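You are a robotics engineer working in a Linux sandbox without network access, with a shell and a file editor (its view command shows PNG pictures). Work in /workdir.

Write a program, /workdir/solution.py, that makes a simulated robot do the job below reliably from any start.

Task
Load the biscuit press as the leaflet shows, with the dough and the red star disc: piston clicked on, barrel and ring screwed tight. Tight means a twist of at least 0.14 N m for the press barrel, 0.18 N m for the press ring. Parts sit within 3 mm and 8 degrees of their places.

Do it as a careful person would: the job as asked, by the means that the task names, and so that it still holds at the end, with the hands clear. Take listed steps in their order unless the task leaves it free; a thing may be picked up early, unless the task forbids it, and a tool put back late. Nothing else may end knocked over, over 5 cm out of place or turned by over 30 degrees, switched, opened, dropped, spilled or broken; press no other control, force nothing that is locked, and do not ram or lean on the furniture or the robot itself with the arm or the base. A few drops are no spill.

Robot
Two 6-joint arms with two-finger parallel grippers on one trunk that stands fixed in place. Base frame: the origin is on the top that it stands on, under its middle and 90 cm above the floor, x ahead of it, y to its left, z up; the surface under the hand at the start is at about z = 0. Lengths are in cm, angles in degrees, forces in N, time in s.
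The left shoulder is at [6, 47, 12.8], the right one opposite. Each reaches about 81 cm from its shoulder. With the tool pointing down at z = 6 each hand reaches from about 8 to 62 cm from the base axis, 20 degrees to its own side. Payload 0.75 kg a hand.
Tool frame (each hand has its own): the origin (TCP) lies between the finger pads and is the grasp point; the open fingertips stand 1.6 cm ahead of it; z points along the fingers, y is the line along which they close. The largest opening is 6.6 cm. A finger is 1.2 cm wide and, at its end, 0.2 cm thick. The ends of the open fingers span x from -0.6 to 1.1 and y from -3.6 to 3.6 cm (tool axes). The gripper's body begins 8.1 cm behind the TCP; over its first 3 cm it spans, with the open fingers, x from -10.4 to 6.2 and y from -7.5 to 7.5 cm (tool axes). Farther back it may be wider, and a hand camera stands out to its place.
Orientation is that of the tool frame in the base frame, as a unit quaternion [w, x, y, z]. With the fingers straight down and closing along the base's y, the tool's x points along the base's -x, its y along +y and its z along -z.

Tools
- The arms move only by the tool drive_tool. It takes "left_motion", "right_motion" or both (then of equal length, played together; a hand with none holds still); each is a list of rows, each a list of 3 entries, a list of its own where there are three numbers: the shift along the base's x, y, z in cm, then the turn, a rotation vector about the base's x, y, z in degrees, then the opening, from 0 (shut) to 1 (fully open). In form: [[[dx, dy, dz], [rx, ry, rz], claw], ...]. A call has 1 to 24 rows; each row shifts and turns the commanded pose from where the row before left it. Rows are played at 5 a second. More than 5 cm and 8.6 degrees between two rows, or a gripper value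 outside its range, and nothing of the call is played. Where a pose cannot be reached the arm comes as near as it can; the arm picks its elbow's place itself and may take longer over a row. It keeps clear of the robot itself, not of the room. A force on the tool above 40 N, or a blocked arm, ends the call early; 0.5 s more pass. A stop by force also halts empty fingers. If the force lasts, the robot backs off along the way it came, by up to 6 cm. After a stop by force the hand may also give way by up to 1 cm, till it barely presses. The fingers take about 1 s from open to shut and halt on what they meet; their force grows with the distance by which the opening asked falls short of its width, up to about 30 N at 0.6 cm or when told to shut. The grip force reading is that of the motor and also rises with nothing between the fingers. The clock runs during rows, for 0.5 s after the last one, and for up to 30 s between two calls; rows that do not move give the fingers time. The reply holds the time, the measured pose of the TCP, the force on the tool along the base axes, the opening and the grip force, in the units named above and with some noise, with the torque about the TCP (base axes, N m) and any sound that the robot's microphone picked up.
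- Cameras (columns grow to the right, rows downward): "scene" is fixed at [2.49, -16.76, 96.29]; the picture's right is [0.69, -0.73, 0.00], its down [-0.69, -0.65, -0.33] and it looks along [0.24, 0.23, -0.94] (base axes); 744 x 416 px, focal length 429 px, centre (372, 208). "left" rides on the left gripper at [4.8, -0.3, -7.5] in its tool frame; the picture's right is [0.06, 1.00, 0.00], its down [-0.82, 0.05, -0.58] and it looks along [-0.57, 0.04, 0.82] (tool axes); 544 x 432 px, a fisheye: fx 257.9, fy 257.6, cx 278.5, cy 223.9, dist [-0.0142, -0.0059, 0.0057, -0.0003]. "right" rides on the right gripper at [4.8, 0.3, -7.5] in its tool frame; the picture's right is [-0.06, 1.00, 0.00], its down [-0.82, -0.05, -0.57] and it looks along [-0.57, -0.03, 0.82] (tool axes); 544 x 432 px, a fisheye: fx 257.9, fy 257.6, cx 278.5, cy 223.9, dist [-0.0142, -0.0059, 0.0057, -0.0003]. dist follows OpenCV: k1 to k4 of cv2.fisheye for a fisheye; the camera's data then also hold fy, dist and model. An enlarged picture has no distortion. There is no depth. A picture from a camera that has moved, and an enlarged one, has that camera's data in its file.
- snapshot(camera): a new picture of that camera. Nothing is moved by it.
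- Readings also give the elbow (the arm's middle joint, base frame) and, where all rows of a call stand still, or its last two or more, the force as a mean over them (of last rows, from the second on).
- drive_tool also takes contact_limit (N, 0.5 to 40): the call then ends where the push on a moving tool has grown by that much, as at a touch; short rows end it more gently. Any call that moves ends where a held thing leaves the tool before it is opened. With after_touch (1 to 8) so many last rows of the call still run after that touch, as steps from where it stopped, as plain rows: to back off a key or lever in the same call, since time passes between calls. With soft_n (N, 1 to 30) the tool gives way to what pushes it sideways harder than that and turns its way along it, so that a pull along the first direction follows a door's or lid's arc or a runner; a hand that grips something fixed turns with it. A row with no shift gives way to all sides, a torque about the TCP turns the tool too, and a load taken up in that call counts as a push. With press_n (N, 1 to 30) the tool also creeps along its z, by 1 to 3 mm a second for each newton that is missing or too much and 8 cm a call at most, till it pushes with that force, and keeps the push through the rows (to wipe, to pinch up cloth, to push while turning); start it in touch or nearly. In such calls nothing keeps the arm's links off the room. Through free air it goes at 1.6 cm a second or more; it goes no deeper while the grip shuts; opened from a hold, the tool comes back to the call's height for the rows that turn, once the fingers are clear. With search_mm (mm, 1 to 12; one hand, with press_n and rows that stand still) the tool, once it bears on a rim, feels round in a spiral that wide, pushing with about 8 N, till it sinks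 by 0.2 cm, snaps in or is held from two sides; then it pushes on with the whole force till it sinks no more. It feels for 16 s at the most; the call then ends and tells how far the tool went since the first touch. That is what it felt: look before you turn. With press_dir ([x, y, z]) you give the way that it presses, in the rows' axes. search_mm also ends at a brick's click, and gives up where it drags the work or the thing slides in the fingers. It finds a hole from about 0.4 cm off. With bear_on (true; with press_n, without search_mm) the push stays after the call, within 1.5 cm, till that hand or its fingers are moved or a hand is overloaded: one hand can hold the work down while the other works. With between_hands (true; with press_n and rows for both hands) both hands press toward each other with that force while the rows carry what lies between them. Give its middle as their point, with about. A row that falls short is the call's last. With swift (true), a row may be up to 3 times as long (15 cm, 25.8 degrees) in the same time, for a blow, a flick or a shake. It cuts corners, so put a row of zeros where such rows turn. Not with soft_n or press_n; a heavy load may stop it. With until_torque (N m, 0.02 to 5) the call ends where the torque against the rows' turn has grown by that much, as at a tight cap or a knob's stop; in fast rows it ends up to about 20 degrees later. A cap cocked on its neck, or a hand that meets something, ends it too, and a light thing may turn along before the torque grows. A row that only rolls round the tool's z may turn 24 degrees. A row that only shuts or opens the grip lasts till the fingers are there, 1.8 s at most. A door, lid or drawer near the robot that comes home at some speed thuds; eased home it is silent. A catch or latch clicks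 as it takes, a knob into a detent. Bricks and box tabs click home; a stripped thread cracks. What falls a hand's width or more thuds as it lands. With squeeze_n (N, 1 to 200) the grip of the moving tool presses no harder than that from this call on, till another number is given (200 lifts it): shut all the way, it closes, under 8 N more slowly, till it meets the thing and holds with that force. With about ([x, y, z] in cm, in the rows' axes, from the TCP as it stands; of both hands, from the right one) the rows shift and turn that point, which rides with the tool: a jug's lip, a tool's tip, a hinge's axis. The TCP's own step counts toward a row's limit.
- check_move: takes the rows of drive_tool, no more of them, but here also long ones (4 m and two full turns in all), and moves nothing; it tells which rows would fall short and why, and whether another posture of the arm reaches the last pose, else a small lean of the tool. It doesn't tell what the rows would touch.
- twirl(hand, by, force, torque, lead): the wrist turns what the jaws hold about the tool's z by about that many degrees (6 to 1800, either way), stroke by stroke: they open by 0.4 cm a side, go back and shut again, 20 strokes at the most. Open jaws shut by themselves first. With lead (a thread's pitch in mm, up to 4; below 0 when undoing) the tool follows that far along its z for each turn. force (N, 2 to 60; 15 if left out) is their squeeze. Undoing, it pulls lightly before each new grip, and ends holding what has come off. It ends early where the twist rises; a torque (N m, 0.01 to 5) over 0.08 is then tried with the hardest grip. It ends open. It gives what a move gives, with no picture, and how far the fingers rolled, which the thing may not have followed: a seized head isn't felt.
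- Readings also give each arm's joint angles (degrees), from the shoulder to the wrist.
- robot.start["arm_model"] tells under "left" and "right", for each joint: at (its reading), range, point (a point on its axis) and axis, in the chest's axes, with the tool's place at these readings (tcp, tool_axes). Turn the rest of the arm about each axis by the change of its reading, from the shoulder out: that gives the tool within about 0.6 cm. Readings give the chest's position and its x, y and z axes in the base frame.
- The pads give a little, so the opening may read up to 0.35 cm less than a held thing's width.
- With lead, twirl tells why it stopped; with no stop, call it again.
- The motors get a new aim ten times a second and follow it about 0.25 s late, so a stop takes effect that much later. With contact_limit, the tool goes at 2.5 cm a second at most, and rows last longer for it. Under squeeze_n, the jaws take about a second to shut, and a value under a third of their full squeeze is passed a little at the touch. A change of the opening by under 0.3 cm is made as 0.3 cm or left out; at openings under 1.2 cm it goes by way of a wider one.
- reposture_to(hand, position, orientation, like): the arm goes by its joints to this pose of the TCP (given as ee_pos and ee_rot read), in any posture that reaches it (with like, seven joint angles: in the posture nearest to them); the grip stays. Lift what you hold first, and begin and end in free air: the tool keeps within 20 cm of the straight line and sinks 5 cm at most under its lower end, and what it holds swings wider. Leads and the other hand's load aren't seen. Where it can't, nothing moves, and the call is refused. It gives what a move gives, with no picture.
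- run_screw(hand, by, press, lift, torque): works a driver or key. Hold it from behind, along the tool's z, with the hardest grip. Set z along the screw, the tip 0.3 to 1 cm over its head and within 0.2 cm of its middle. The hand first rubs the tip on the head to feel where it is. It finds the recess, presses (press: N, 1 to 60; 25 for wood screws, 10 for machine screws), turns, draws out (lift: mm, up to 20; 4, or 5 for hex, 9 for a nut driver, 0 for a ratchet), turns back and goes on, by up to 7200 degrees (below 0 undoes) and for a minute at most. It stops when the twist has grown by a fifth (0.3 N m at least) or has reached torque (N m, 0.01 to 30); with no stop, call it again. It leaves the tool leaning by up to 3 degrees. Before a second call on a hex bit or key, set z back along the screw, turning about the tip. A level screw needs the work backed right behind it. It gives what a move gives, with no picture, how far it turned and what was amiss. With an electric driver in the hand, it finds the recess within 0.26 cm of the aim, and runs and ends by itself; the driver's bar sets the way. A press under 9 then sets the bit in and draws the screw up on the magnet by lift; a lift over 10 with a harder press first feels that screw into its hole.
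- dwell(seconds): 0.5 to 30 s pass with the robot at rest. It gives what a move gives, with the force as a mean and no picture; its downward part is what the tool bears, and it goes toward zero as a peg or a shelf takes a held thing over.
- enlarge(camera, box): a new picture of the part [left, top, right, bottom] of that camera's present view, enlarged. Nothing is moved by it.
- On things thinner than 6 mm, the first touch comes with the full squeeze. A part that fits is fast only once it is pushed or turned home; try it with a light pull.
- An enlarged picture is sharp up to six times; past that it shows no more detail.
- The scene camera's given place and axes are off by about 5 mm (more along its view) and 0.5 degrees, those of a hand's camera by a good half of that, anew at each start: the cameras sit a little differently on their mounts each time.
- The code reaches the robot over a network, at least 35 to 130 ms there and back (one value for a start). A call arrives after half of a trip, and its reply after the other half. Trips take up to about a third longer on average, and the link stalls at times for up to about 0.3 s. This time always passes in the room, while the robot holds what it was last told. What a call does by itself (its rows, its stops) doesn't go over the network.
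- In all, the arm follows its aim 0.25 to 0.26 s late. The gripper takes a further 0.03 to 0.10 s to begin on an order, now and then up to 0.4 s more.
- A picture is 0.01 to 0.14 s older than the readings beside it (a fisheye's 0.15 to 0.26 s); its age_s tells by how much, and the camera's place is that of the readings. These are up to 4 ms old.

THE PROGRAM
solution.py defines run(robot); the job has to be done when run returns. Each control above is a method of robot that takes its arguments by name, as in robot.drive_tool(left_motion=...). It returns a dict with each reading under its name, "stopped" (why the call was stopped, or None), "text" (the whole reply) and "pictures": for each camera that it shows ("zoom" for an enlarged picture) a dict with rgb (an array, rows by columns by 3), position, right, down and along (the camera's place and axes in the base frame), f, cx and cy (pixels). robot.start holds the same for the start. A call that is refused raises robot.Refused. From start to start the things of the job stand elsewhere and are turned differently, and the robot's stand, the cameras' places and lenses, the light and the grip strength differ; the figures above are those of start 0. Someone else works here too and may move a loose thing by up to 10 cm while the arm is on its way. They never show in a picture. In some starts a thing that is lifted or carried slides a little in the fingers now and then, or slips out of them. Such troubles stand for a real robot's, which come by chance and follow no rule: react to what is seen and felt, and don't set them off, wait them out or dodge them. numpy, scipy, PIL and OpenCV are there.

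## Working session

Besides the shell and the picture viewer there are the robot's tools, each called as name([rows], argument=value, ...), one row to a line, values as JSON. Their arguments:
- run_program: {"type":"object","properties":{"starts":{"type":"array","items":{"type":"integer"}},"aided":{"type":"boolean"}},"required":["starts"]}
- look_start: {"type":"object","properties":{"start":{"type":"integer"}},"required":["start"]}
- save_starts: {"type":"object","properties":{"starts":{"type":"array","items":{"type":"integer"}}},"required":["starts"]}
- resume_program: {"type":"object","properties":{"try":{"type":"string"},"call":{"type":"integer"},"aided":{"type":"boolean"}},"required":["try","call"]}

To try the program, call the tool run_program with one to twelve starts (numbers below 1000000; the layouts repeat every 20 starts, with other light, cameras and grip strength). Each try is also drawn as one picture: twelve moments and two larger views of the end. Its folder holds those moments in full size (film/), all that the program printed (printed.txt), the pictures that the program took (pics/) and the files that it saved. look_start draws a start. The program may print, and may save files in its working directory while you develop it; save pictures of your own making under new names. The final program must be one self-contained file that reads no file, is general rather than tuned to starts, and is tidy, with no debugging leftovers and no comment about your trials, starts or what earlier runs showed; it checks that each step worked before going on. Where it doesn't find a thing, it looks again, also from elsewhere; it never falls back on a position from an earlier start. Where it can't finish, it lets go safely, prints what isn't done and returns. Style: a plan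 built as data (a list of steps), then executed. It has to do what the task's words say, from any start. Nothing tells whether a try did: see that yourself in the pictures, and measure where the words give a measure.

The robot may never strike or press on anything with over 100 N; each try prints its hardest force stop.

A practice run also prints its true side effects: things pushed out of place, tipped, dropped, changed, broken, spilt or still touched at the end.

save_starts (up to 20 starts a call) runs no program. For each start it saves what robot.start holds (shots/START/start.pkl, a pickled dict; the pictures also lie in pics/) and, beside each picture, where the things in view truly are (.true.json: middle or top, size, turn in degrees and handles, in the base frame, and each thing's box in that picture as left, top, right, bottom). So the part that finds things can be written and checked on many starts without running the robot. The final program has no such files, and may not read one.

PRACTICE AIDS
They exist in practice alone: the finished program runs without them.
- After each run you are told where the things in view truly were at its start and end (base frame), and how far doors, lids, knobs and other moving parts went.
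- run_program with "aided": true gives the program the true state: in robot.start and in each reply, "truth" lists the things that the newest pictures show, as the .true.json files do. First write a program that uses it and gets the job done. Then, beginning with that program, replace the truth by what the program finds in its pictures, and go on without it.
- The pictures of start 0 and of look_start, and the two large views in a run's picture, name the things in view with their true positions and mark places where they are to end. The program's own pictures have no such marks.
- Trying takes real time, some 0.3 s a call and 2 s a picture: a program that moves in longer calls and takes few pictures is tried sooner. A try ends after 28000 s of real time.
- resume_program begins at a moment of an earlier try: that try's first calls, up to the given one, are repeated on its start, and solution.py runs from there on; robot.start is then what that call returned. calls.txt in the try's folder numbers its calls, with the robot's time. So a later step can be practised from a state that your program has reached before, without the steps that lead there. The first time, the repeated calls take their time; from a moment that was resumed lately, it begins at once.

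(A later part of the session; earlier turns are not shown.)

```bash
cd /workdir && cat src/e_job.py | head -520
```

```text
# ----------------------------------------------------------------- the job

# floor: about how high its foot is at first; grip: the fingertips' height on it; width: the opening when it is held;
# squeeze: the grip's force; fall: how far it sinks when let go; rest and seat: its foot's height on the press after
# that and at the end; slack: how much higher it may seem without being caught on a rim; twist: what counts as tight.
Part = namedtuple("Part", "floor grip width squeeze fall rest seat slack twist")
FULL_SQUEEZE = 200
PARTS = {
    "head": Part(0.0, 4.3, 5.3, FULL_SQUEEZE, 0.0, 0.0, 0.0, None, None),
    "barrel": Part(0.3, 10.2, 4.9, FULL_SQUEEZE, 0.0, 6.75, 6.0, 0.45, 0.14),
    "dough": Part(0.3, 6.6, 3.5, 4.5, 2.6, 9.3, 9.3, 0.7, None),
    "disc": Part(1.2, 0.55, 4.8, FULL_SQUEEZE, 0.25, 17.4, 17.4, 0.4, None),
    "ring": Part(0.3, 0.95, 5.65, FULL_SQUEEZE, 0.0, 17.7, 16.9, 0.45, 0.18),
    "piston": Part(0.3, 0.95, 4.05, FULL_SQUEEZE, 0.0, 7.7, 7.5, 0.55, None),
}
PITCH = 0.3
LOADED_HEIGHT, TRAY_HEIGHT = 18.7, 1.4
LEANS, RAISING_LEANS, TURNING_LEANS = (0, 10, 18, 25, 31, 37, 43), (56, 63, 70, 80, 90, 100), (-25, -31, -37)
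OVER_LOW_THINGS, OVER_TALL_THINGS = 5.0, 15.0
BARRED = 100.0  # the cost of what cannot be done
ATTEMPTS = 8
VIEWS = [np.array([x, y, 0.0]) for x, y in [(24, 19), (24, -19), (22, 0), (34, 16), (34, -16), (15, 20), (15, -20),
                                             (33, -1), (26, 32), (26, -32), (17, -1), (39, 28), (39, -28)]]

Grip = namedtuple("Grip", "cost arm place yaw lean")


def gripping(place, height, yaw, lean=0.0):
    """The tool's pose for holding a part, with the fingertips' lowest corner at that height on it.

    Fingers that come from the side reach a little past its middle.
    """
    slope = np.sin(np.radians(lean))
    pad = np.array([0.9 * max(0.0, slope), 0.0, Fingers.TIP - max(0.0, lean - 45) / 70])
    rotation, corner = hand_rotation(yaw, lean), Fingers.NEAR if lean > 0 else Fingers.FAR
    tool = Pose(place.p + (height + (corner - pad[0]) * slope) * UP - rotation @ pad, rotation)
    return tool.turned(swing(UP, place.axis), place.p)


def fingertips(tool):
    return tool.outward(np.array([[Fingers.NEAR, side * Arm.WIDEST / 2, Fingers.TIP] for side in (1, -1)]))


def carrying(grasp, foot, rotation):
    """The tool's pose, about so turned, that stands the held part upright with its foot at a point."""
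    tool = Pose(np.zeros(3), rotation)
    part = tool * grasp
    return tool.turned(swing(part.axis, UP), part.p).shifted(foot - part.p)


def on_edge(name):
    """The frame in a flat part that is upright when it stands on its edge; the origin is where it will tip to."""
    shape = SHAPES[name]
    return Pose([-shape.radius, 0.0, shape.height + shape.radius], turn([0.0, 90.0, 0.0]))


def peering(tool, name, lean):
    """A pose near this one from which the camera sees past the held part to where it goes.

    What is under a long part in a leaning hand is out of the picture, so the hand then stands aside.
    """
    if name in ("barrel", "dough") and lean > 15:
        return tool * Pose([1.0, 6.0 * np.sign(tool.R[0, 1]), -4.5])
    return tool * Pose([-2.5, 0.0, -3.5])


class Cell:
    """The robot, what it knows of the things on the table, and the steps of the job."""

    def __init__(self, robot):
        self.robot, self.readings, self.estimates = robot, robot.start, Estimates()
        self.arms = [Arm(self, "left"), Arm(self, "right")]
        self.known = {}    # how the loose things whose places are known are turned; the head stands for the press
        self.lost = {}     # where to look first for the others
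        self.spots = {}    # where each thing stood when it was first seen
        self.fitted = {}   # the heights of the parts on the press
        self.snags = []    # where the fingertips were when they met something
        self.tried = []    # the part, the arm and the lean of each try at putting a part on
        self.free_twist = {}
        self.snapped = False

    def order(self, control, **arguments):
        try:
            self.readings = getattr(self.robot, control)(**arguments)
        except self.robot.Refused as reason:
            raise Trouble(str(reason))
        self.snapped |= "snap" in self.readings["text"]
        return self.readings["stopped"]

    # what stands where

    def shape(self, name):
        shape = SHAPES[name]
        for part, z in self.fitted.items() if name == "head" else ():
            shape = shape.under(SHAPES[part], z, centred=part != "dough")
        return shape

    def held_shape(self, arm):
        shape = self.shape(arm.held)
        soft = PARTS[arm.held].squeeze < FULL_SQUEEZE
        return Squashed(shape, (arm.opening() + 0.07) / (2 * shape.radius)) if soft else shape

    def place(self, name):
        return Pose(self.estimates[name], self.known[name])

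    def remember(self, name, pose, spread):
        flat = tilt_of(pose) < 6
        self.known[name] = np.eye(3) if flat else turn(swing(UP, pose.axis))
        middle = self.shape(name).middle
        foot = pose.at(middle) - middle * self.known[name][:, 2]
        if name == "head" and flat:
            self.estimates.reset(name, foot * [1, 1, 0], [spread, spread, 0.02])
        else:
            self.estimates.reset(name, foot, [spread] * 3)

    def lose(self, name):
        self.lost[name] = self.estimates[name]
        del self.known[name]
        return Trouble(f"the {name} is not where it was")

    def farthest(self):
        """How far ahead the parts stood at the most. The leaflet stands some way beyond."""
        return max(spot[0] for spot in self.spots.values())

    def on_press(self, z):
        return self.place("head").at(z)

    def things(self, but=()):
        return [(self.shape(name), self.place(name)) for name in self.known if name not in but]

    def gaps(self, arm, tools, but=()):
        """How near the hand and what it holds come to each thing, at these poses."""
        body = HAND if arm.held is None else np.vstack([HAND, arm.grasp.outward(self.shape(arm.held).corners)])
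        points = np.vstack([tool.outward(body) for tool in tools])
        things = self.things(but) + [(MAST, Pose(np.zeros(3)))]
        return np.array([shape.distance(place.inward(points)) for shape, place in things])

    # looking

    def blockers(self, arm, tool, but=()):
        held = [(self.held_shape(arm), tool * arm.grasp)] if arm.held and arm.held not in but else []
        return [(Fingers(arm.opening()), tool)] + held + self.things(but)

    def measure(self, arm, name, shape, guess, reach, tilt):
        """Fits a shape to an enlarged picture of the place where it is thought to be.

        Where that is not clear, it may be nearer or farther, and a loose part may lie askew.
        """
        camera, tool = arm.photograph(guess.outward(shape.corners), reach + 0.5)
        spread = [reach, reach, max(0.3, reach / 2), tilt, tilt, tilt]
        middle = guess.at(shape.middle)
        guesses = [guess.shifted(share * reach * unit(middle - camera.pose.p)) for share in (0, 0.7, -0.7)]
        guesses += [guess.turned(guess.R @ vector, middle) for vector in circle(16, 0, 6) if name != "head"]
        return find_shape(camera, shape, guesses, reach, spread, self.blockers(arm, tool(), but=[name])), camera, tool

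    def learn(self, arm, name, fit, camera, tool):
        """Takes from a fit both the thing's place and what is off in the arm."""
        middle, seen = self.shape(name).middle, camera.pose.inverse() * fit.pose

        def misfit():
            pose = tool() * arm.true_mount() * seen
            return np.r_[pose.at(middle) - self.estimates[name] - middle * UP, swing(UP, pose.axis)[:2]]

        noise = fit.covariance[:5, :5] + np.diag([0.015, 0.015, 0.03, 0.15, 0.15]) ** 2
        for _ in range(2):
            if self.estimates.update(misfit, noise, gate=5):
                self.known[name] = np.eye(3)
                return
            self.estimates.loosen(name, [1.0, 1.0, 0.0 if name == "head" else 0.7])
        self.remember(name, fit.pose, 0.5)

    def sight(self, arm, name, reach):
        """Looks closely at a thing whose place is about known."""
        place = self.place(name)
        fit, camera, tool = self.measure(arm, name, self.shape(name), place, reach, free_turn(place))
        if fit.match < GOOD_MATCH:
            raise self.lose(name)
        self.learn(arm, name, fit, camera, tool)

    def sight_top(self, arm):
        """The pose of the press as its top shows it; the top is what the next part has to meet."""
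        press = self.shape("head")
        fit = self.measure(arm, "head", press.top(5.7), self.place("head"), 0.5, 0.5)[0]
        if fit.match < GOOD_MATCH:
            raise self.lose("head")
        return Pose(fit.pose.at(press.height) - press.height * UP)

    def sight_on_press(self, arm, name, z):
        """Fits the topmost part of the press. Gives the fit and its foot's height."""
        shape, own = SHAPES[name].top(3.2), name if name == "dough" else "head"
        fit = self.measure(arm, own, shape, Pose(self.on_press(z)), 0.7, 4)[0]
        return fit, fit.pose.at(shape.height)[2] - shape.height - self.on_press(0)[2]

    def check_grip(self, arm):
        """Makes sure that the part is held, and tells whether it was seen how it sits in the fingers."""
        if not self.holds(arm):
            raise Trouble(f"the {arm.held} is not held as it should be")
        shape, hand = self.held_shape(arm), arm.pose()
        camera, tool = arm.photograph((hand * arm.grasp).outward(shape.corners), 1.5)
        guesses = [tool() * arm.grasp.turned([0, a, 0], Fingers.TIP * UP) for a in (0, 10, -10, 20, -20, 32, -32)]
        blockers = self.blockers(arm, tool(), but=[arm.held])
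        fit = find_shape(camera, shape, guesses, 1.0, [0.7, 0.7, 0.5, 4, 4, 1], blockers)
        if fit.match > GOOD_MATCH:
            arm.grasp = tool().inverse() * fit.pose
        return fit.match > GOOD_MATCH

    def holds(self, arm):
        return arm.held is not None and abs(arm.opening() - PARTS[arm.held].width) < 0.5

    def missing(self):
        return [name for name in PARTS if name not in self.known and name not in self.fitted]

    def find_all(self, but=None):
        """Looks from one place after another till every loose thing is found. One of them may stay missing."""
        views = [self.lost[name] * [1, 1, 0] for name in self.missing() if name in self.lost]
        views += sorted(VIEWS, key=lambda view: length(view - views[0])) if views else VIEWS
        for view in views:
            if self.missing():
                self.survey(view)
        for name in self.missing():
            if name != but:
                raise Trouble(f"the {name} is not to be seen")

    def survey(self, view):
        """Seeks the missing things round a point; what seems to be there is checked from another side."""
        arm = min(self.arms, key=lambda arm: length(view - arm.shoulder))
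        poses = [Pose(view, hand_rotation(arm.facing(view), lean)) * Pose([-1.8, 0, -27]) for lean in LEANS]
        pairs = [[pose * Pose([0, aside, 0]) for aside in (3, -3)] for pose in poses if arm.stretch(pose) < 56]
        pair = next((pair for pair in pairs if self.gaps(arm, pair).min() > 2 and arm.reaches(*pair)), None)
        if pair is None:
            return
        self.travel(arm, pair[0])
        camera, tool = arm.photograph()
        survey = Survey(camera, self.blockers(arm, tool()))
        guesses = [(name, camera.pose.inverse() * guess, z)
                   for name in self.missing() for guess, z in self.candidates(survey, name)]
        if guesses:
            arm.move(pair[1])
        for name, seen, z in guesses:
            if name in self.missing():
                self.confirm(arm, name, tool() * arm.true_mount() * seen, z)

    def candidates(self, survey, name):
        """Where a thing seems to be in a wide picture. A tall one that was lost may have fallen over."""
        shape, floor = self.shape(name), PARTS[name].floor
        paints = PAINTS[name][:1] if name == "head" and self.fitted else PAINTS[name]
        found = survey.candidates(shape, paints, [Pose(point + floor * UP) for point in survey.in_view])
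        if name in self.lost and name in SIDE_PAINTS:
            lying = [Pose(point + (shape.radius + 0.5) * UP - shape.height / 2 * axis, turn(swing(UP, axis)))
                     for point in survey.in_view for axis in circle(1, 0, 48)]
            found += survey.candidates(shape, SIDE_PAINTS[name], lying)
        return found

    def confirm(self, arm, name, guess, z):
        shape = self.shape(name)
        fit, camera, tool = self.measure(arm, name, shape, guess, 0.8, free_turn(guess))
        moved = length(fit.pose.at(shape.middle) - guess.at(shape.middle))
        if fit.match - 0.15 * moved > 0.53 and fit.seen > 0.7 and abs(fit.pose.p[2] - z) < 2.5:
            self.known[name] = np.eye(3)
            self.estimates.reset(name, np.r_[fit.pose.p[:2], z], [3.0, 3.0, 0.02 + z / 2])
            self.learn(arm, name, fit, camera, tool)
            self.spots.setdefault(name, self.estimates[name])

    # getting about

    def travel(self, arm, goal):
        """Goes to a pose by a way that clears the things, once the other arm has made room."""
        for other in self.arms:
            if other is not arm and not other.bent_up():
                self.park(other)
        self.go(arm, goal)

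    def go(self, arm, goal):
        """Takes the lowest way that clears the things, and the press wherever it may be; swerves round the mast."""
        start, ways = arm.pose(), []
        least = min(start.p[2], goal.p[2])
        if length((goal.p - start.p)[:2]) > 6 or length(swing(start.axis, goal.axis)) > 45:
            unseen = 0.0 if "head" in self.known else self.shape("head").height + 2
            hang, over = (length(arm.grasp.p), OVER_LOW_THINGS) if arm.held else (Fingers.TIP, OVER_TALL_THINGS)
            least = max(least, hang + max(over, unseen))
        enough = np.minimum(2.5, self.gaps(arm, [goal]) - 0.3)
        for swerve, height in product((0, 4, 8), least + 1.5 * np.arange(14)):
            way = [arm.lifted(pose.shifted(outward * unit(pose.p * [1, 1, 0])), height)
                   for pose, outward in ((start, 0), (start, swerve), (goal, swerve), (goal, 0))]
            poses = [pose for leg in zip(way, way[1:]) for pose in arm.path(*leg)]
            shortfall = np.maximum(enough - self.gaps(arm, poses), 0).sum()
            shortfall += max(0.0, max(map(arm.stretch, poses)) - arm.REACH - 0.5)
            ways.append((shortfall + (height + 2 * swerve) / 100, way))
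            if shortfall == 0:
                break
        arm.move(*min(ways, key=lambda way: way[0])[1], goal)

    def park(self, arm):
        spot = np.array([24.0, np.sign(arm.shoulder[1]) * 37.0, 26.0])
        goal = Pose(spot, hand_rotation(arm.facing(spot)))
        if arm.bent_up():
            back = self.from_the_side(arm, 9)
            arm.move(back.raised(arm.pose().p[2] - back.p[2]), back.raised(14), speed=1.5)
            arm.bend_wrist(goal, 90)
        elif length(arm.pose().p - spot) > 4:
            self.go(arm, goal)

    def upright_arm(self):
        """The arm that best reaches over the press with its hand upright."""
        top = Pose(self.on_press(self.shape("head").height))
        tools = {arm: gripping(top, 2, arm.facing(top.p)) for arm in self.arms if not arm.bent_up()}
        arm = min(tools, key=lambda arm: arm.stretch(tools[arm]))
        if not arm.reaches(tools[arm]):
            raise Trouble("the press is out of reach")
        return arm

    def hover(self, top, aside=0):
        """Brings the nearer hand upright over the press, above a height. Gives the arm and its yaw."""
        arm = self.upright_arm()
        yaw = arm.facing(self.on_press(0)) + aside
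        self.travel(arm, gripping(Pose(self.on_press(top)), 2, yaw))
        return arm, yaw

    # choosing

    def approach(self, name, place, yaw, lean):
        """The way in to a grip: high above, near, just above, and the grip itself."""
        tool = gripping(place, PARTS[name].grip, yaw, lean)
        depth = place.outward(self.shape(name).corners)[:, 2].max() - fingertips(tool)[:, 2].min()
        near = tool.raised(depth + 2.5)
        back = max(3.0, (OVER_TALL_THINGS - near.at(Fingers.TIP)[2]) / -near.axis[2])
        return near.shifted(-back * near.axis), near, tool.raised(depth + 1.0), tool

    def hindrance(self, arm, tools, but=()):
        """What speaks against these poses: a stretched arm, things or the trays close by, the leaflet's side."""
        x, _, z = np.vstack([tool.outward(HAND) for tool in tools]).T
        beyond = (x - 0.3 * z).max() - self.farthest()
        strain = max(map(arm.stretch, tools)) - 55.5
        over_trays = min(tool.outward(HAND[HAND[:, 2] < -6])[:, 2].min() for tool in tools) - TRAY_HEIGHT
        gap = min(self.gaps(arm, tools, but).min(), 2 * over_trays)
        return max(0.0, strain) + max(0.0, beyond - 7) + 3 * max(0.0, 2.2 - gap) + BARRED * (gap < 0.2)

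    def best_grip(self, name, grips):
        """Chooses among grips, each with the cost that it has later on. Jaws that close on a level clear most."""
        options = []
        for cost, arm, place, yaw, lean in grips:
            tools = self.approach(name, place, yaw, lean)
            cost += self.hindrance(arm, tools, [name, "head"] if place.p[2] > 5 else [name]) + arm.stretch(tools[3]) / 4
            cost += sum(max(0.0, 6 - 1.5 * length(tip - snag)) for tip in fingertips(tools[3]) for snag in self.snags)
            cost += 15 * abs(tools[3].R[2, 1])
            options.append((Grip(cost, arm, place, yaw, lean), tools))
        for grip, tools in sorted(options, key=lambda option: option[0].cost):
            if grip.cost < BARRED and grip.arm.reaches(tools[0], tools[3]):
                return grip
        raise Trouble(f"no way to take the {name} and bring it to its place")

    def plan_transfer(self, name, foot):
        """Chooses the grip for bringing a standing part's foot to a point."""
        place, grips = self.place(name), []
        for arm, lean in product(self.arms, LEANS):
            tool = gripping(Pose(foot), PARTS[name].grip, arm.facing(foot), lean)
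            tools = tool.raised(1.5), peering(tool, name, lean)
            cost = lean / 10 + max(0.0, max(map(arm.stretch, tools)) - 55.5) + self.tried.count((name, arm, lean))
            if arm.reaches(*tools):
                grips += [Grip(cost + abs(aside) / 100, arm, place, arm.facing(place.p) + aside, lean)
                          for aside in range(-150, 151, 15)]
        return self.best_grip(name, grips)

    def plan_raising(self, name):
        """Chooses the grip for standing up a part that lies. The dough may stand on either end."""
        places, grips = [self.place(name)], []
        if name == "dough":
            places.append(Pose(places[0].at(SHAPES[name].height), turn(swing(UP, -places[0].axis))))
        for arm, lean in product(self.arms, RAISING_LEANS):
            grasp = gripping(Pose(np.zeros(3)), PARTS[name].grip, 0, lean).inverse()
            cost = self.stance(arm, name, grasp, self.spots[name])[0]
            grips += [Grip(cost, arm, place, heading(place.axis) + roll, lean)
                      for place in places for roll in (0, -20, 20)]
        return self.best_grip(name, grips)

    def plan_turning(self, name):
        """Chooses the grip for standing a flat part on its edge where it is."""
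        place, grips = self.place(name), []
        for arm, lean in product(self.arms, TURNING_LEANS):
            grasp = gripping(Pose(np.zeros(3)), PARTS[name].grip, 0, lean).inverse() * on_edge(name)
            cost = self.stance(arm, name, grasp, place.p * [1, 1, 0])[0]
            grips += [Grip(cost, arm, place, yaw, lean) for yaw in range(0, 360, 15)]
        return self.best_grip(name, grips)

    def stance(self, arm, name, grasp, foot):
        """The cost and the yaw of the best way to stand a part, so held, on a spot."""
        options = []
        for aside in range(-135, 136, 15):
            yaw = arm.facing(foot) + aside
            tools = [carrying(grasp, foot + z * UP, hand_rotation(yaw)) for z in (0, 7)]
            cost = abs(aside) / 100 + self.hindrance(arm, tools, [name]) + BARRED * (not arm.reaches(*tools))
            options.append((cost, yaw))
        return min(options)

    def awkwardness(self, foot):
        """How far the loaded press would be out of easy reach there, or too near the mast for a turning hand."""
        stretch = min(arm.stretch(gripping(Pose(foot), LOADED_HEIGHT + 2, 0)) for arm in self.arms)
        return max(0.0, stretch - 56.5) + max(0.0, 15.3 - length(foot[:2]))

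    # handling

    def take(self, name, grip):
        arm = grip.arm

        def way():
            return self.approach(name, self.place(name), grip.yaw, grip.lean)

        self.travel(arm, way()[0])
        self.sight(arm, name, 1.5)
        arm.move(way()[1], speed=1.5)
        arm.descend(way()[2], within=0.15)
        self.sight(arm, name, 0.7)
        if arm.descend(way()[3], stride=0.4) < 0.45:
            arm.ease_off()
            arm.set_opening(0, PARTS[name].squeeze)
        if arm.opening() > PARTS[name].width + 0.25:
            self.snags += list(fingertips(arm.pose()))
            raise Trouble(f"the fingers met something at the {name}")
        place = self.place(name) * Pose(np.zeros(3), turn(grip.yaw * UP))
        arm.held, arm.grasp = name, arm.pose().inverse() * place
        self.lose(name)
        for _ in range(9):
            arm.rise(1.5)
            self.check_grip(arm)
            if not lies(place) or (arm.pose() * arm.grasp).p[2] > OVER_LOW_THINGS:
                break

    def set_down(self, arm, foot):
        """Stands the held part on a spot."""
        name = arm.held
        rotation = hand_rotation(self.stance(arm, name, arm.grasp, foot)[1])
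        if lies(arm.pose() * arm.grasp):
            self.travel(arm, Pose(foot + (length(arm.grasp.p) + OVER_LOW_THINGS) * UP, rotation))
        self.travel(arm, carrying(arm.grasp, foot + 2 * UP, rotation))
        self.check_grip(arm)
        arm.descend(carrying(arm.grasp, foot - 0.3 * UP, rotation), arm.grasp.p, 0.2, stride=0.4)
        self.remember(name, Pose(foot), 0.7)
        self.let_go(arm, self.shape(name).height - PARTS[name].grip + 1.0)
        self.sight(arm, name, 1.0)

    def stand_up(self, name):
        grip = self.plan_raising(name)
        self.remember(name, grip.place, 0.5)
        self.take(name, grip)
        self.set_down(grip.arm, self.spots[name])

    def turn_over(self, name):
        """Stands a flat part on its edge and draws it on, so that it swivels in the fingers and tips over."""
        grip, shape = self.plan_turning(name), SHAPES[name]
        arm, foot = grip.arm, grip.place.p * [1, 1, 0]
        self.take(name, grip)
        grasp = arm.grasp * on_edge(name)
        goal = carrying(grasp, foot, hand_rotation(self.stance(arm, name, grasp, foot)[1]))
        self.travel(arm, arm.pose().raised(OVER_LOW_THINGS))
        self.travel(arm, goal.raised(OVER_LOW_THINGS))
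        arm.descend(goal.raised(-1), within=0.3, stride=0.4)
        start, way = arm.pose(), (goal * arm.grasp).axis
        for angle in np.radians(np.arange(5, 55, 7)):
            arm.step(start.shifted(shape.radius * (np.sin(angle) * way + (np.cos(angle) - 1) * UP)))
        self.let_go(arm, 4)

    def let_go(self, arm, clear):
        """Opens the hand and lifts it by that much."""
        arm.ease_off()
        arm.set_opening(arm.WIDEST)
        arm.held = None
        arm.rise(clear)

    def insert(self, arm, lean):
        """Lowers the held part into its place on the press; where it meets a rim, lifts it and tries again."""
        mouth = self.shape("head").height
        rotation = hand_rotation(arm.facing(self.on_press(0)), lean)

        def outlook():
            return peering(carrying(arm.grasp, self.on_press(mouth), rotation), arm.held, lean)

        self.travel(arm, outlook().raised(1))
        self.sight(arm, "head", 1.5)
        for miss in [np.zeros(3)] * 3 + list(circle(0.12, 0, 4)):
            arm.descend(outlook().raised(-1), within=0.3)
            self.check_grip(arm)
            entered = self.enter(arm, self.sight_top(arm).shifted(miss), rotation)
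            self.estimates.loosen("head", [0.2, 0.2, 0])
            if entered or not self.withdraw(arm):
                return
            arm.move(outlook(), speed=1)
            self.sight(arm, "head", 0.8)
        raise Trouble(f"the {arm.held} does not go into its place")

    def enter(self, arm, press, rotation):
        """Tells whether the held part went all the way down. A soft grip hides a touch, so it is watched too."""
        part, mouth = PARTS[arm.held], self.shape("head").height

        def lower(z, within, stride):
            return arm.descend(carrying(arm.grasp, press.at(z), rotation), arm.grasp.p, within, stride) < part.slack

        lower(mouth + 0.35, 0.06, 3.0)
        if part.squeeze < FULL_SQUEEZE:
            if not (lower(mouth - 0.9, 0.2, 0.35) and self.check_grip(arm)):
                return False
            foot = press.inward((arm.pose() * arm.grasp).p)
            if length(foot[:2]) > 0.6 or foot[2] > mouth - 0.4:
                return False
        for _ in range(3):
            if lower(part.rest + part.fall, 0.3, 0.35):
                return True
            arm.ease_off()
        return False

    def withdraw(self, arm):
        """Lifts the held part off the press. If the press comes along, the part is on; it is then lowered again."""
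        arm.ease_off()
        low, press, place = arm.pose(), self.shape("head"), self.place("head")
        lift = max(1.0, press.height + 1 - (low * arm.grasp).p[2])
        arm.rise(lift)
        self.check_grip(arm)
        stays, rises = (self.measure(arm, "head", press, place.raised(z), 0.4, 2)[0] for z in (0, lift))
        if rises.match < stays.match or rises.pose.p[2] < place.p[2] + lift / 2:
            return True
        arm.descend(low, within=0.3, stride=0.4)
```

```bash
cd /workdir && sed -n 520,760p src/e_job.py
```

```text
        arm.descend(low, within=0.3, stride=0.4)
        return False

    def sits(self, arm, name):
        """Tells whether a part is in its place on the press, and gives its pose if it shows there at all."""
        part = PARTS[name]
        fit, z = self.sight_on_press(arm, name, part.rest)
        there = fit.match > GOOD_MATCH and z > part.seat - 0.3
        if there and z < part.rest + part.slack and tilt_of(fit.pose) < 5:
            self.fitted[name] = part.rest
        return name in self.fitted, fit.pose if there else None

    def come_over(self, name, aside):
        """Brings a hand close over the top of the press. Gives the arm, its yaw and the press's pose."""
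        self.find_all()
        top = self.shape("head").height
        arm, yaw = self.hover(top, aside)
        self.sight(arm, "head", 1.2)
        arm.descend(gripping(Pose(self.on_press(top)), 0.7, yaw), within=0.15)
        fit, z = self.sight_on_press(arm, name, self.fitted[name])
        if fit.match > GOOD_MATCH:
            self.fitted[name] = float(np.clip(z, PARTS[name].seat, PARTS[name].rest))
        return arm, yaw, self.sight_top(arm)

    def grip_to_turn(self, name):
        arm, yaw, press = self.come_over(name, 158)
        if arm.descend(gripping(press, self.fitted[name] + PARTS[name].grip, yaw), within=0.08, stride=0.4) > 0.45:
            raise Trouble(f"the fingers met something at the {name}")
        arm.set_opening(0)
        self.estimates.loosen("head", [0.5, 0.5, 0])
        if abs(arm.opening() - PARTS[name].width) > 0.3:
            raise Trouble(f"the {name} is not held as it should be")
        return arm, press.p

    def from_the_side(self, arm, back):
        """The pose of a level hand that is so far from holding the barrel."""
        foot = self.on_press(0)
        return gripping(Pose(foot), 10.5, arm.facing(foot), 86) * Pose([0, 0, -back])

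    def steady(self, arm):
        """Takes hold of the barrel from the side."""
        for each in self.arms:
            self.park(each)
        arm.bend_wrist(self.from_the_side(arm, 9).raised(14), -60)
        arm.move(self.from_the_side(arm, 9))
        for reach, way in ((2.0, (7, 5.5, 4.5)), (0.8, (3.5, 2.5, 1.5, 0.7, 0, 0))):
            self.sight(arm, "head", reach)
            for back in way:
                arm.step(self.from_the_side(arm, back))
        arm.set_opening(0)
        self.estimates.loosen("head", [0.3, 0.3, 0])
        if abs(arm.opening() - PARTS["barrel"].width) > 0.3:
            raise Trouble("the barrel is not held as it should be")

    def leave_press(self, arm):
        arm.ease_off()
        self.remember("head", Pose(arm.pose().at(1.0)), 0.4)
        self.let_go(arm, self.on_press(self.shape("head").height)[2] + 0.7 - arm.pose().at(Fingers.TIP)[2])

    # the steps

    def calibrate(self, _):
        for arm in sorted(self.arms, key=lambda arm: abs(arm.pose().p[1])):
            self.park(arm)
            for shift, least_match in zip(circle(5, 0, 4), (0.9, 0.87, 0.84, 0.78)):
                if arm.calibrate_mount(least_match):
                    break
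                arm.move(arm.pose().shifted(shift))
            else:
                raise Trouble(f"the {arm.side} fingers do not show clearly")

    def stand(self, name):
        """Sees that the head stands where a hand can work over it; if not, sets it a little way off."""
        self.find_all()
        first = self.spots[name]
        spots = first + np.vstack([circle(radius, 0, 16) for radius in (0, 1.4, 2.8)])
        spot = min(spots, key=lambda spot: self.awkwardness(spot) + length(spot - first) / 10)
        if self.awkwardness(self.on_press(0)) > self.awkwardness(spot) + 0.7:
            grip = self.plan_transfer(name, spot)
            self.take(name, grip)
            self.set_down(grip.arm, spot)

    def put_on(self, name):
        part, height = PARTS[name], SHAPES[name].height
        self.find_all(but=name)
        if name not in self.known:
            arm, _ = self.hover(max(part.rest + height, self.shape("head").height))
            self.sight(arm, "head", 1.2)
            sits, pose = self.sits(arm, name)
            if sits:
                return
            if pose is None:
                raise Trouble(f"the {name} is not to be seen")
            self.remember(name, pose, 0.3)
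        if lies(self.place(name)):
            self.stand_up(name)
        grip = self.plan_transfer(name, self.on_press(self.shape("head").height))
        self.take(name, grip)
        self.tried.append((name, grip.arm, grip.lean))
        self.insert(grip.arm, grip.lean)
        self.lost[name] = self.on_press(0)
        self.let_go(grip.arm, height - part.grip + 1.0)
        if not self.sits(grip.arm, name)[0]:
            raise Trouble(f"the {name} does not sit right")

    def click(self, name):
        arm, yaw, press = self.come_over(name, 0)
        arm.set_opening(2.4)
        goal = gripping(press, self.shape("head").height, yaw) * Pose([-0.3, 0, 0])
        arm.descend(goal.raised(0.2), within=0.08)
        for _ in range(20):
            if self.snapped or arm.bearing() > 31:
                break
            arm.bear(goal.p, 40)
        self.estimates.loosen("head", [0.5, 0.5, 0])
        arm.ease_off()
        arm.rise(1.0)
        arm.set_opening(arm.WIDEST)
        if not self.snapped:
            raise Trouble(f"the {name} did not click")
        self.fitted[name] = PARTS[name].seat

    def screw(self, name):
        """Runs a part down its thread. The hand bears on it, so that the table's friction holds the press."""
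        part, twists = PARTS[name], []
        for _ in range(7):
            arm, spot = self.grip_to_turn(name)
            seated, left = False, self.fitted[name] - part.seat
            while arm.roll() < 128 and not seated:
                stopped = arm.bear(spot, 6 if left > 0.12 else 10, 40, until_torque=0.1)
                twists.append(arm.twist())
                left -= PITCH * 40 / 360
                seated = stopped or twists[-1] > np.median(twists) + 0.12 or left < -0.15
            self.fitted[name] = part.seat + max(left, 0.0)
            self.leave_press(arm)
            if seated and self.sight_on_press(arm, name, self.fitted[name])[1] < part.seat + 0.2:
                self.fitted[name], self.free_twist[name] = part.seat, float(np.clip(np.median(twists), 0.03, 0.12))
                return
        raise Trouble(f"the {name} does not run down its thread")

    def tighten(self, name, most=22.0, angle=4.0):
        """Turns on in small steps till the twist is well over what counts as tight.

        It bears down with that force at most, and less where the pads begin to slide down the part.
        """
        part = PARTS[name]
        arm, spot = self.grip_to_turn(name)
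        lowest = arm.pose().p[2] - min(2.5, part.grip - 0.4)
        force, best = min(most, 15.0), 0.0
        for _ in range(50):
            height = arm.pose().p[2]
            arm.bear(spot, force, angle if arm.bearing() > force - 7 else 0)
            force = min(most, force + (1.0 if arm.pose().p[2] > height - 0.12 else -1.5))
            if arm.twist() - self.free_twist[name] > part.twist:
                best = max(best, arm.steady_twist() - self.free_twist[name])
            if best > 1.8 * part.twist or arm.pose().p[2] < lowest:
                break
        self.leave_press(arm)
        if best < part.twist + 0.06:
            raise Trouble(f"the {name} is not tight")

    def hold_and_tighten(self, name):
        self.find_all()
        self.steady(next(arm for arm in self.arms if arm is not self.upright_arm()))
        self.tighten(name, most=7.0, angle=1.0)

    def clear_away(self, _):
        for arm in sorted(self.arms, key=Arm.bent_up):
            arm.set_opening(arm.WIDEST)
            self.park(arm)

    def recover(self):
        """After trouble: sets down what is held, and gets the hands open and clear."""
        for arm in sorted(self.arms, key=Arm.bent_up):
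            if self.holds(arm):
                self.set_down(arm, self.spots[arm.held])
            elif arm.bent_up():
                self.clear_away("hands")
            elif arm.claw < 1 or arm.bearing() > arm.TOUCH:
                if arm.held:
                    self.lost[arm.held] = arm.pose().p
                self.let_go(arm, 3)


PLAN = [
    (Cell.calibrate, "cameras"),
    (Cell.stand, "head"),
    (Cell.put_on, "piston"),
    (Cell.click, "piston"),
    (Cell.stand, "head"),
    (Cell.put_on, "barrel"),
    (Cell.screw, "barrel"),
    (Cell.tighten, "barrel"),
    (Cell.put_on, "dough"),
    (Cell.put_on, "disc"),
    (Cell.put_on, "ring"),
    (Cell.screw, "ring"),
    (Cell.hold_and_tighten, "ring"),
    (Cell.clear_away, "hands"),
]


def title(step, name):
    return f"{step.__name__.replace('_', ' ')} the {name}"


def carry_out(cell, step, name):
    """Tries a step till it has worked, and tells whether it has."""
    for attempt in range(ATTEMPTS):
        try:
            if attempt:
                cell.recover()
            step(cell, name)
            return True
        except Trouble as trouble:
            print(f"{title(step, name)}: {trouble}")
    return False


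def run(robot):
    cell = Cell(robot)
    for number, (step, name) in enumerate(PLAN):
        if not carry_out(cell, step, name):
            with suppress(Trouble):
                cell.recover()
                cell.clear_away("hands")
            print("Not done:", ", ".join(title(*rest) for rest in PLAN[number:]))
            return
    print("The press is loaded.")
```

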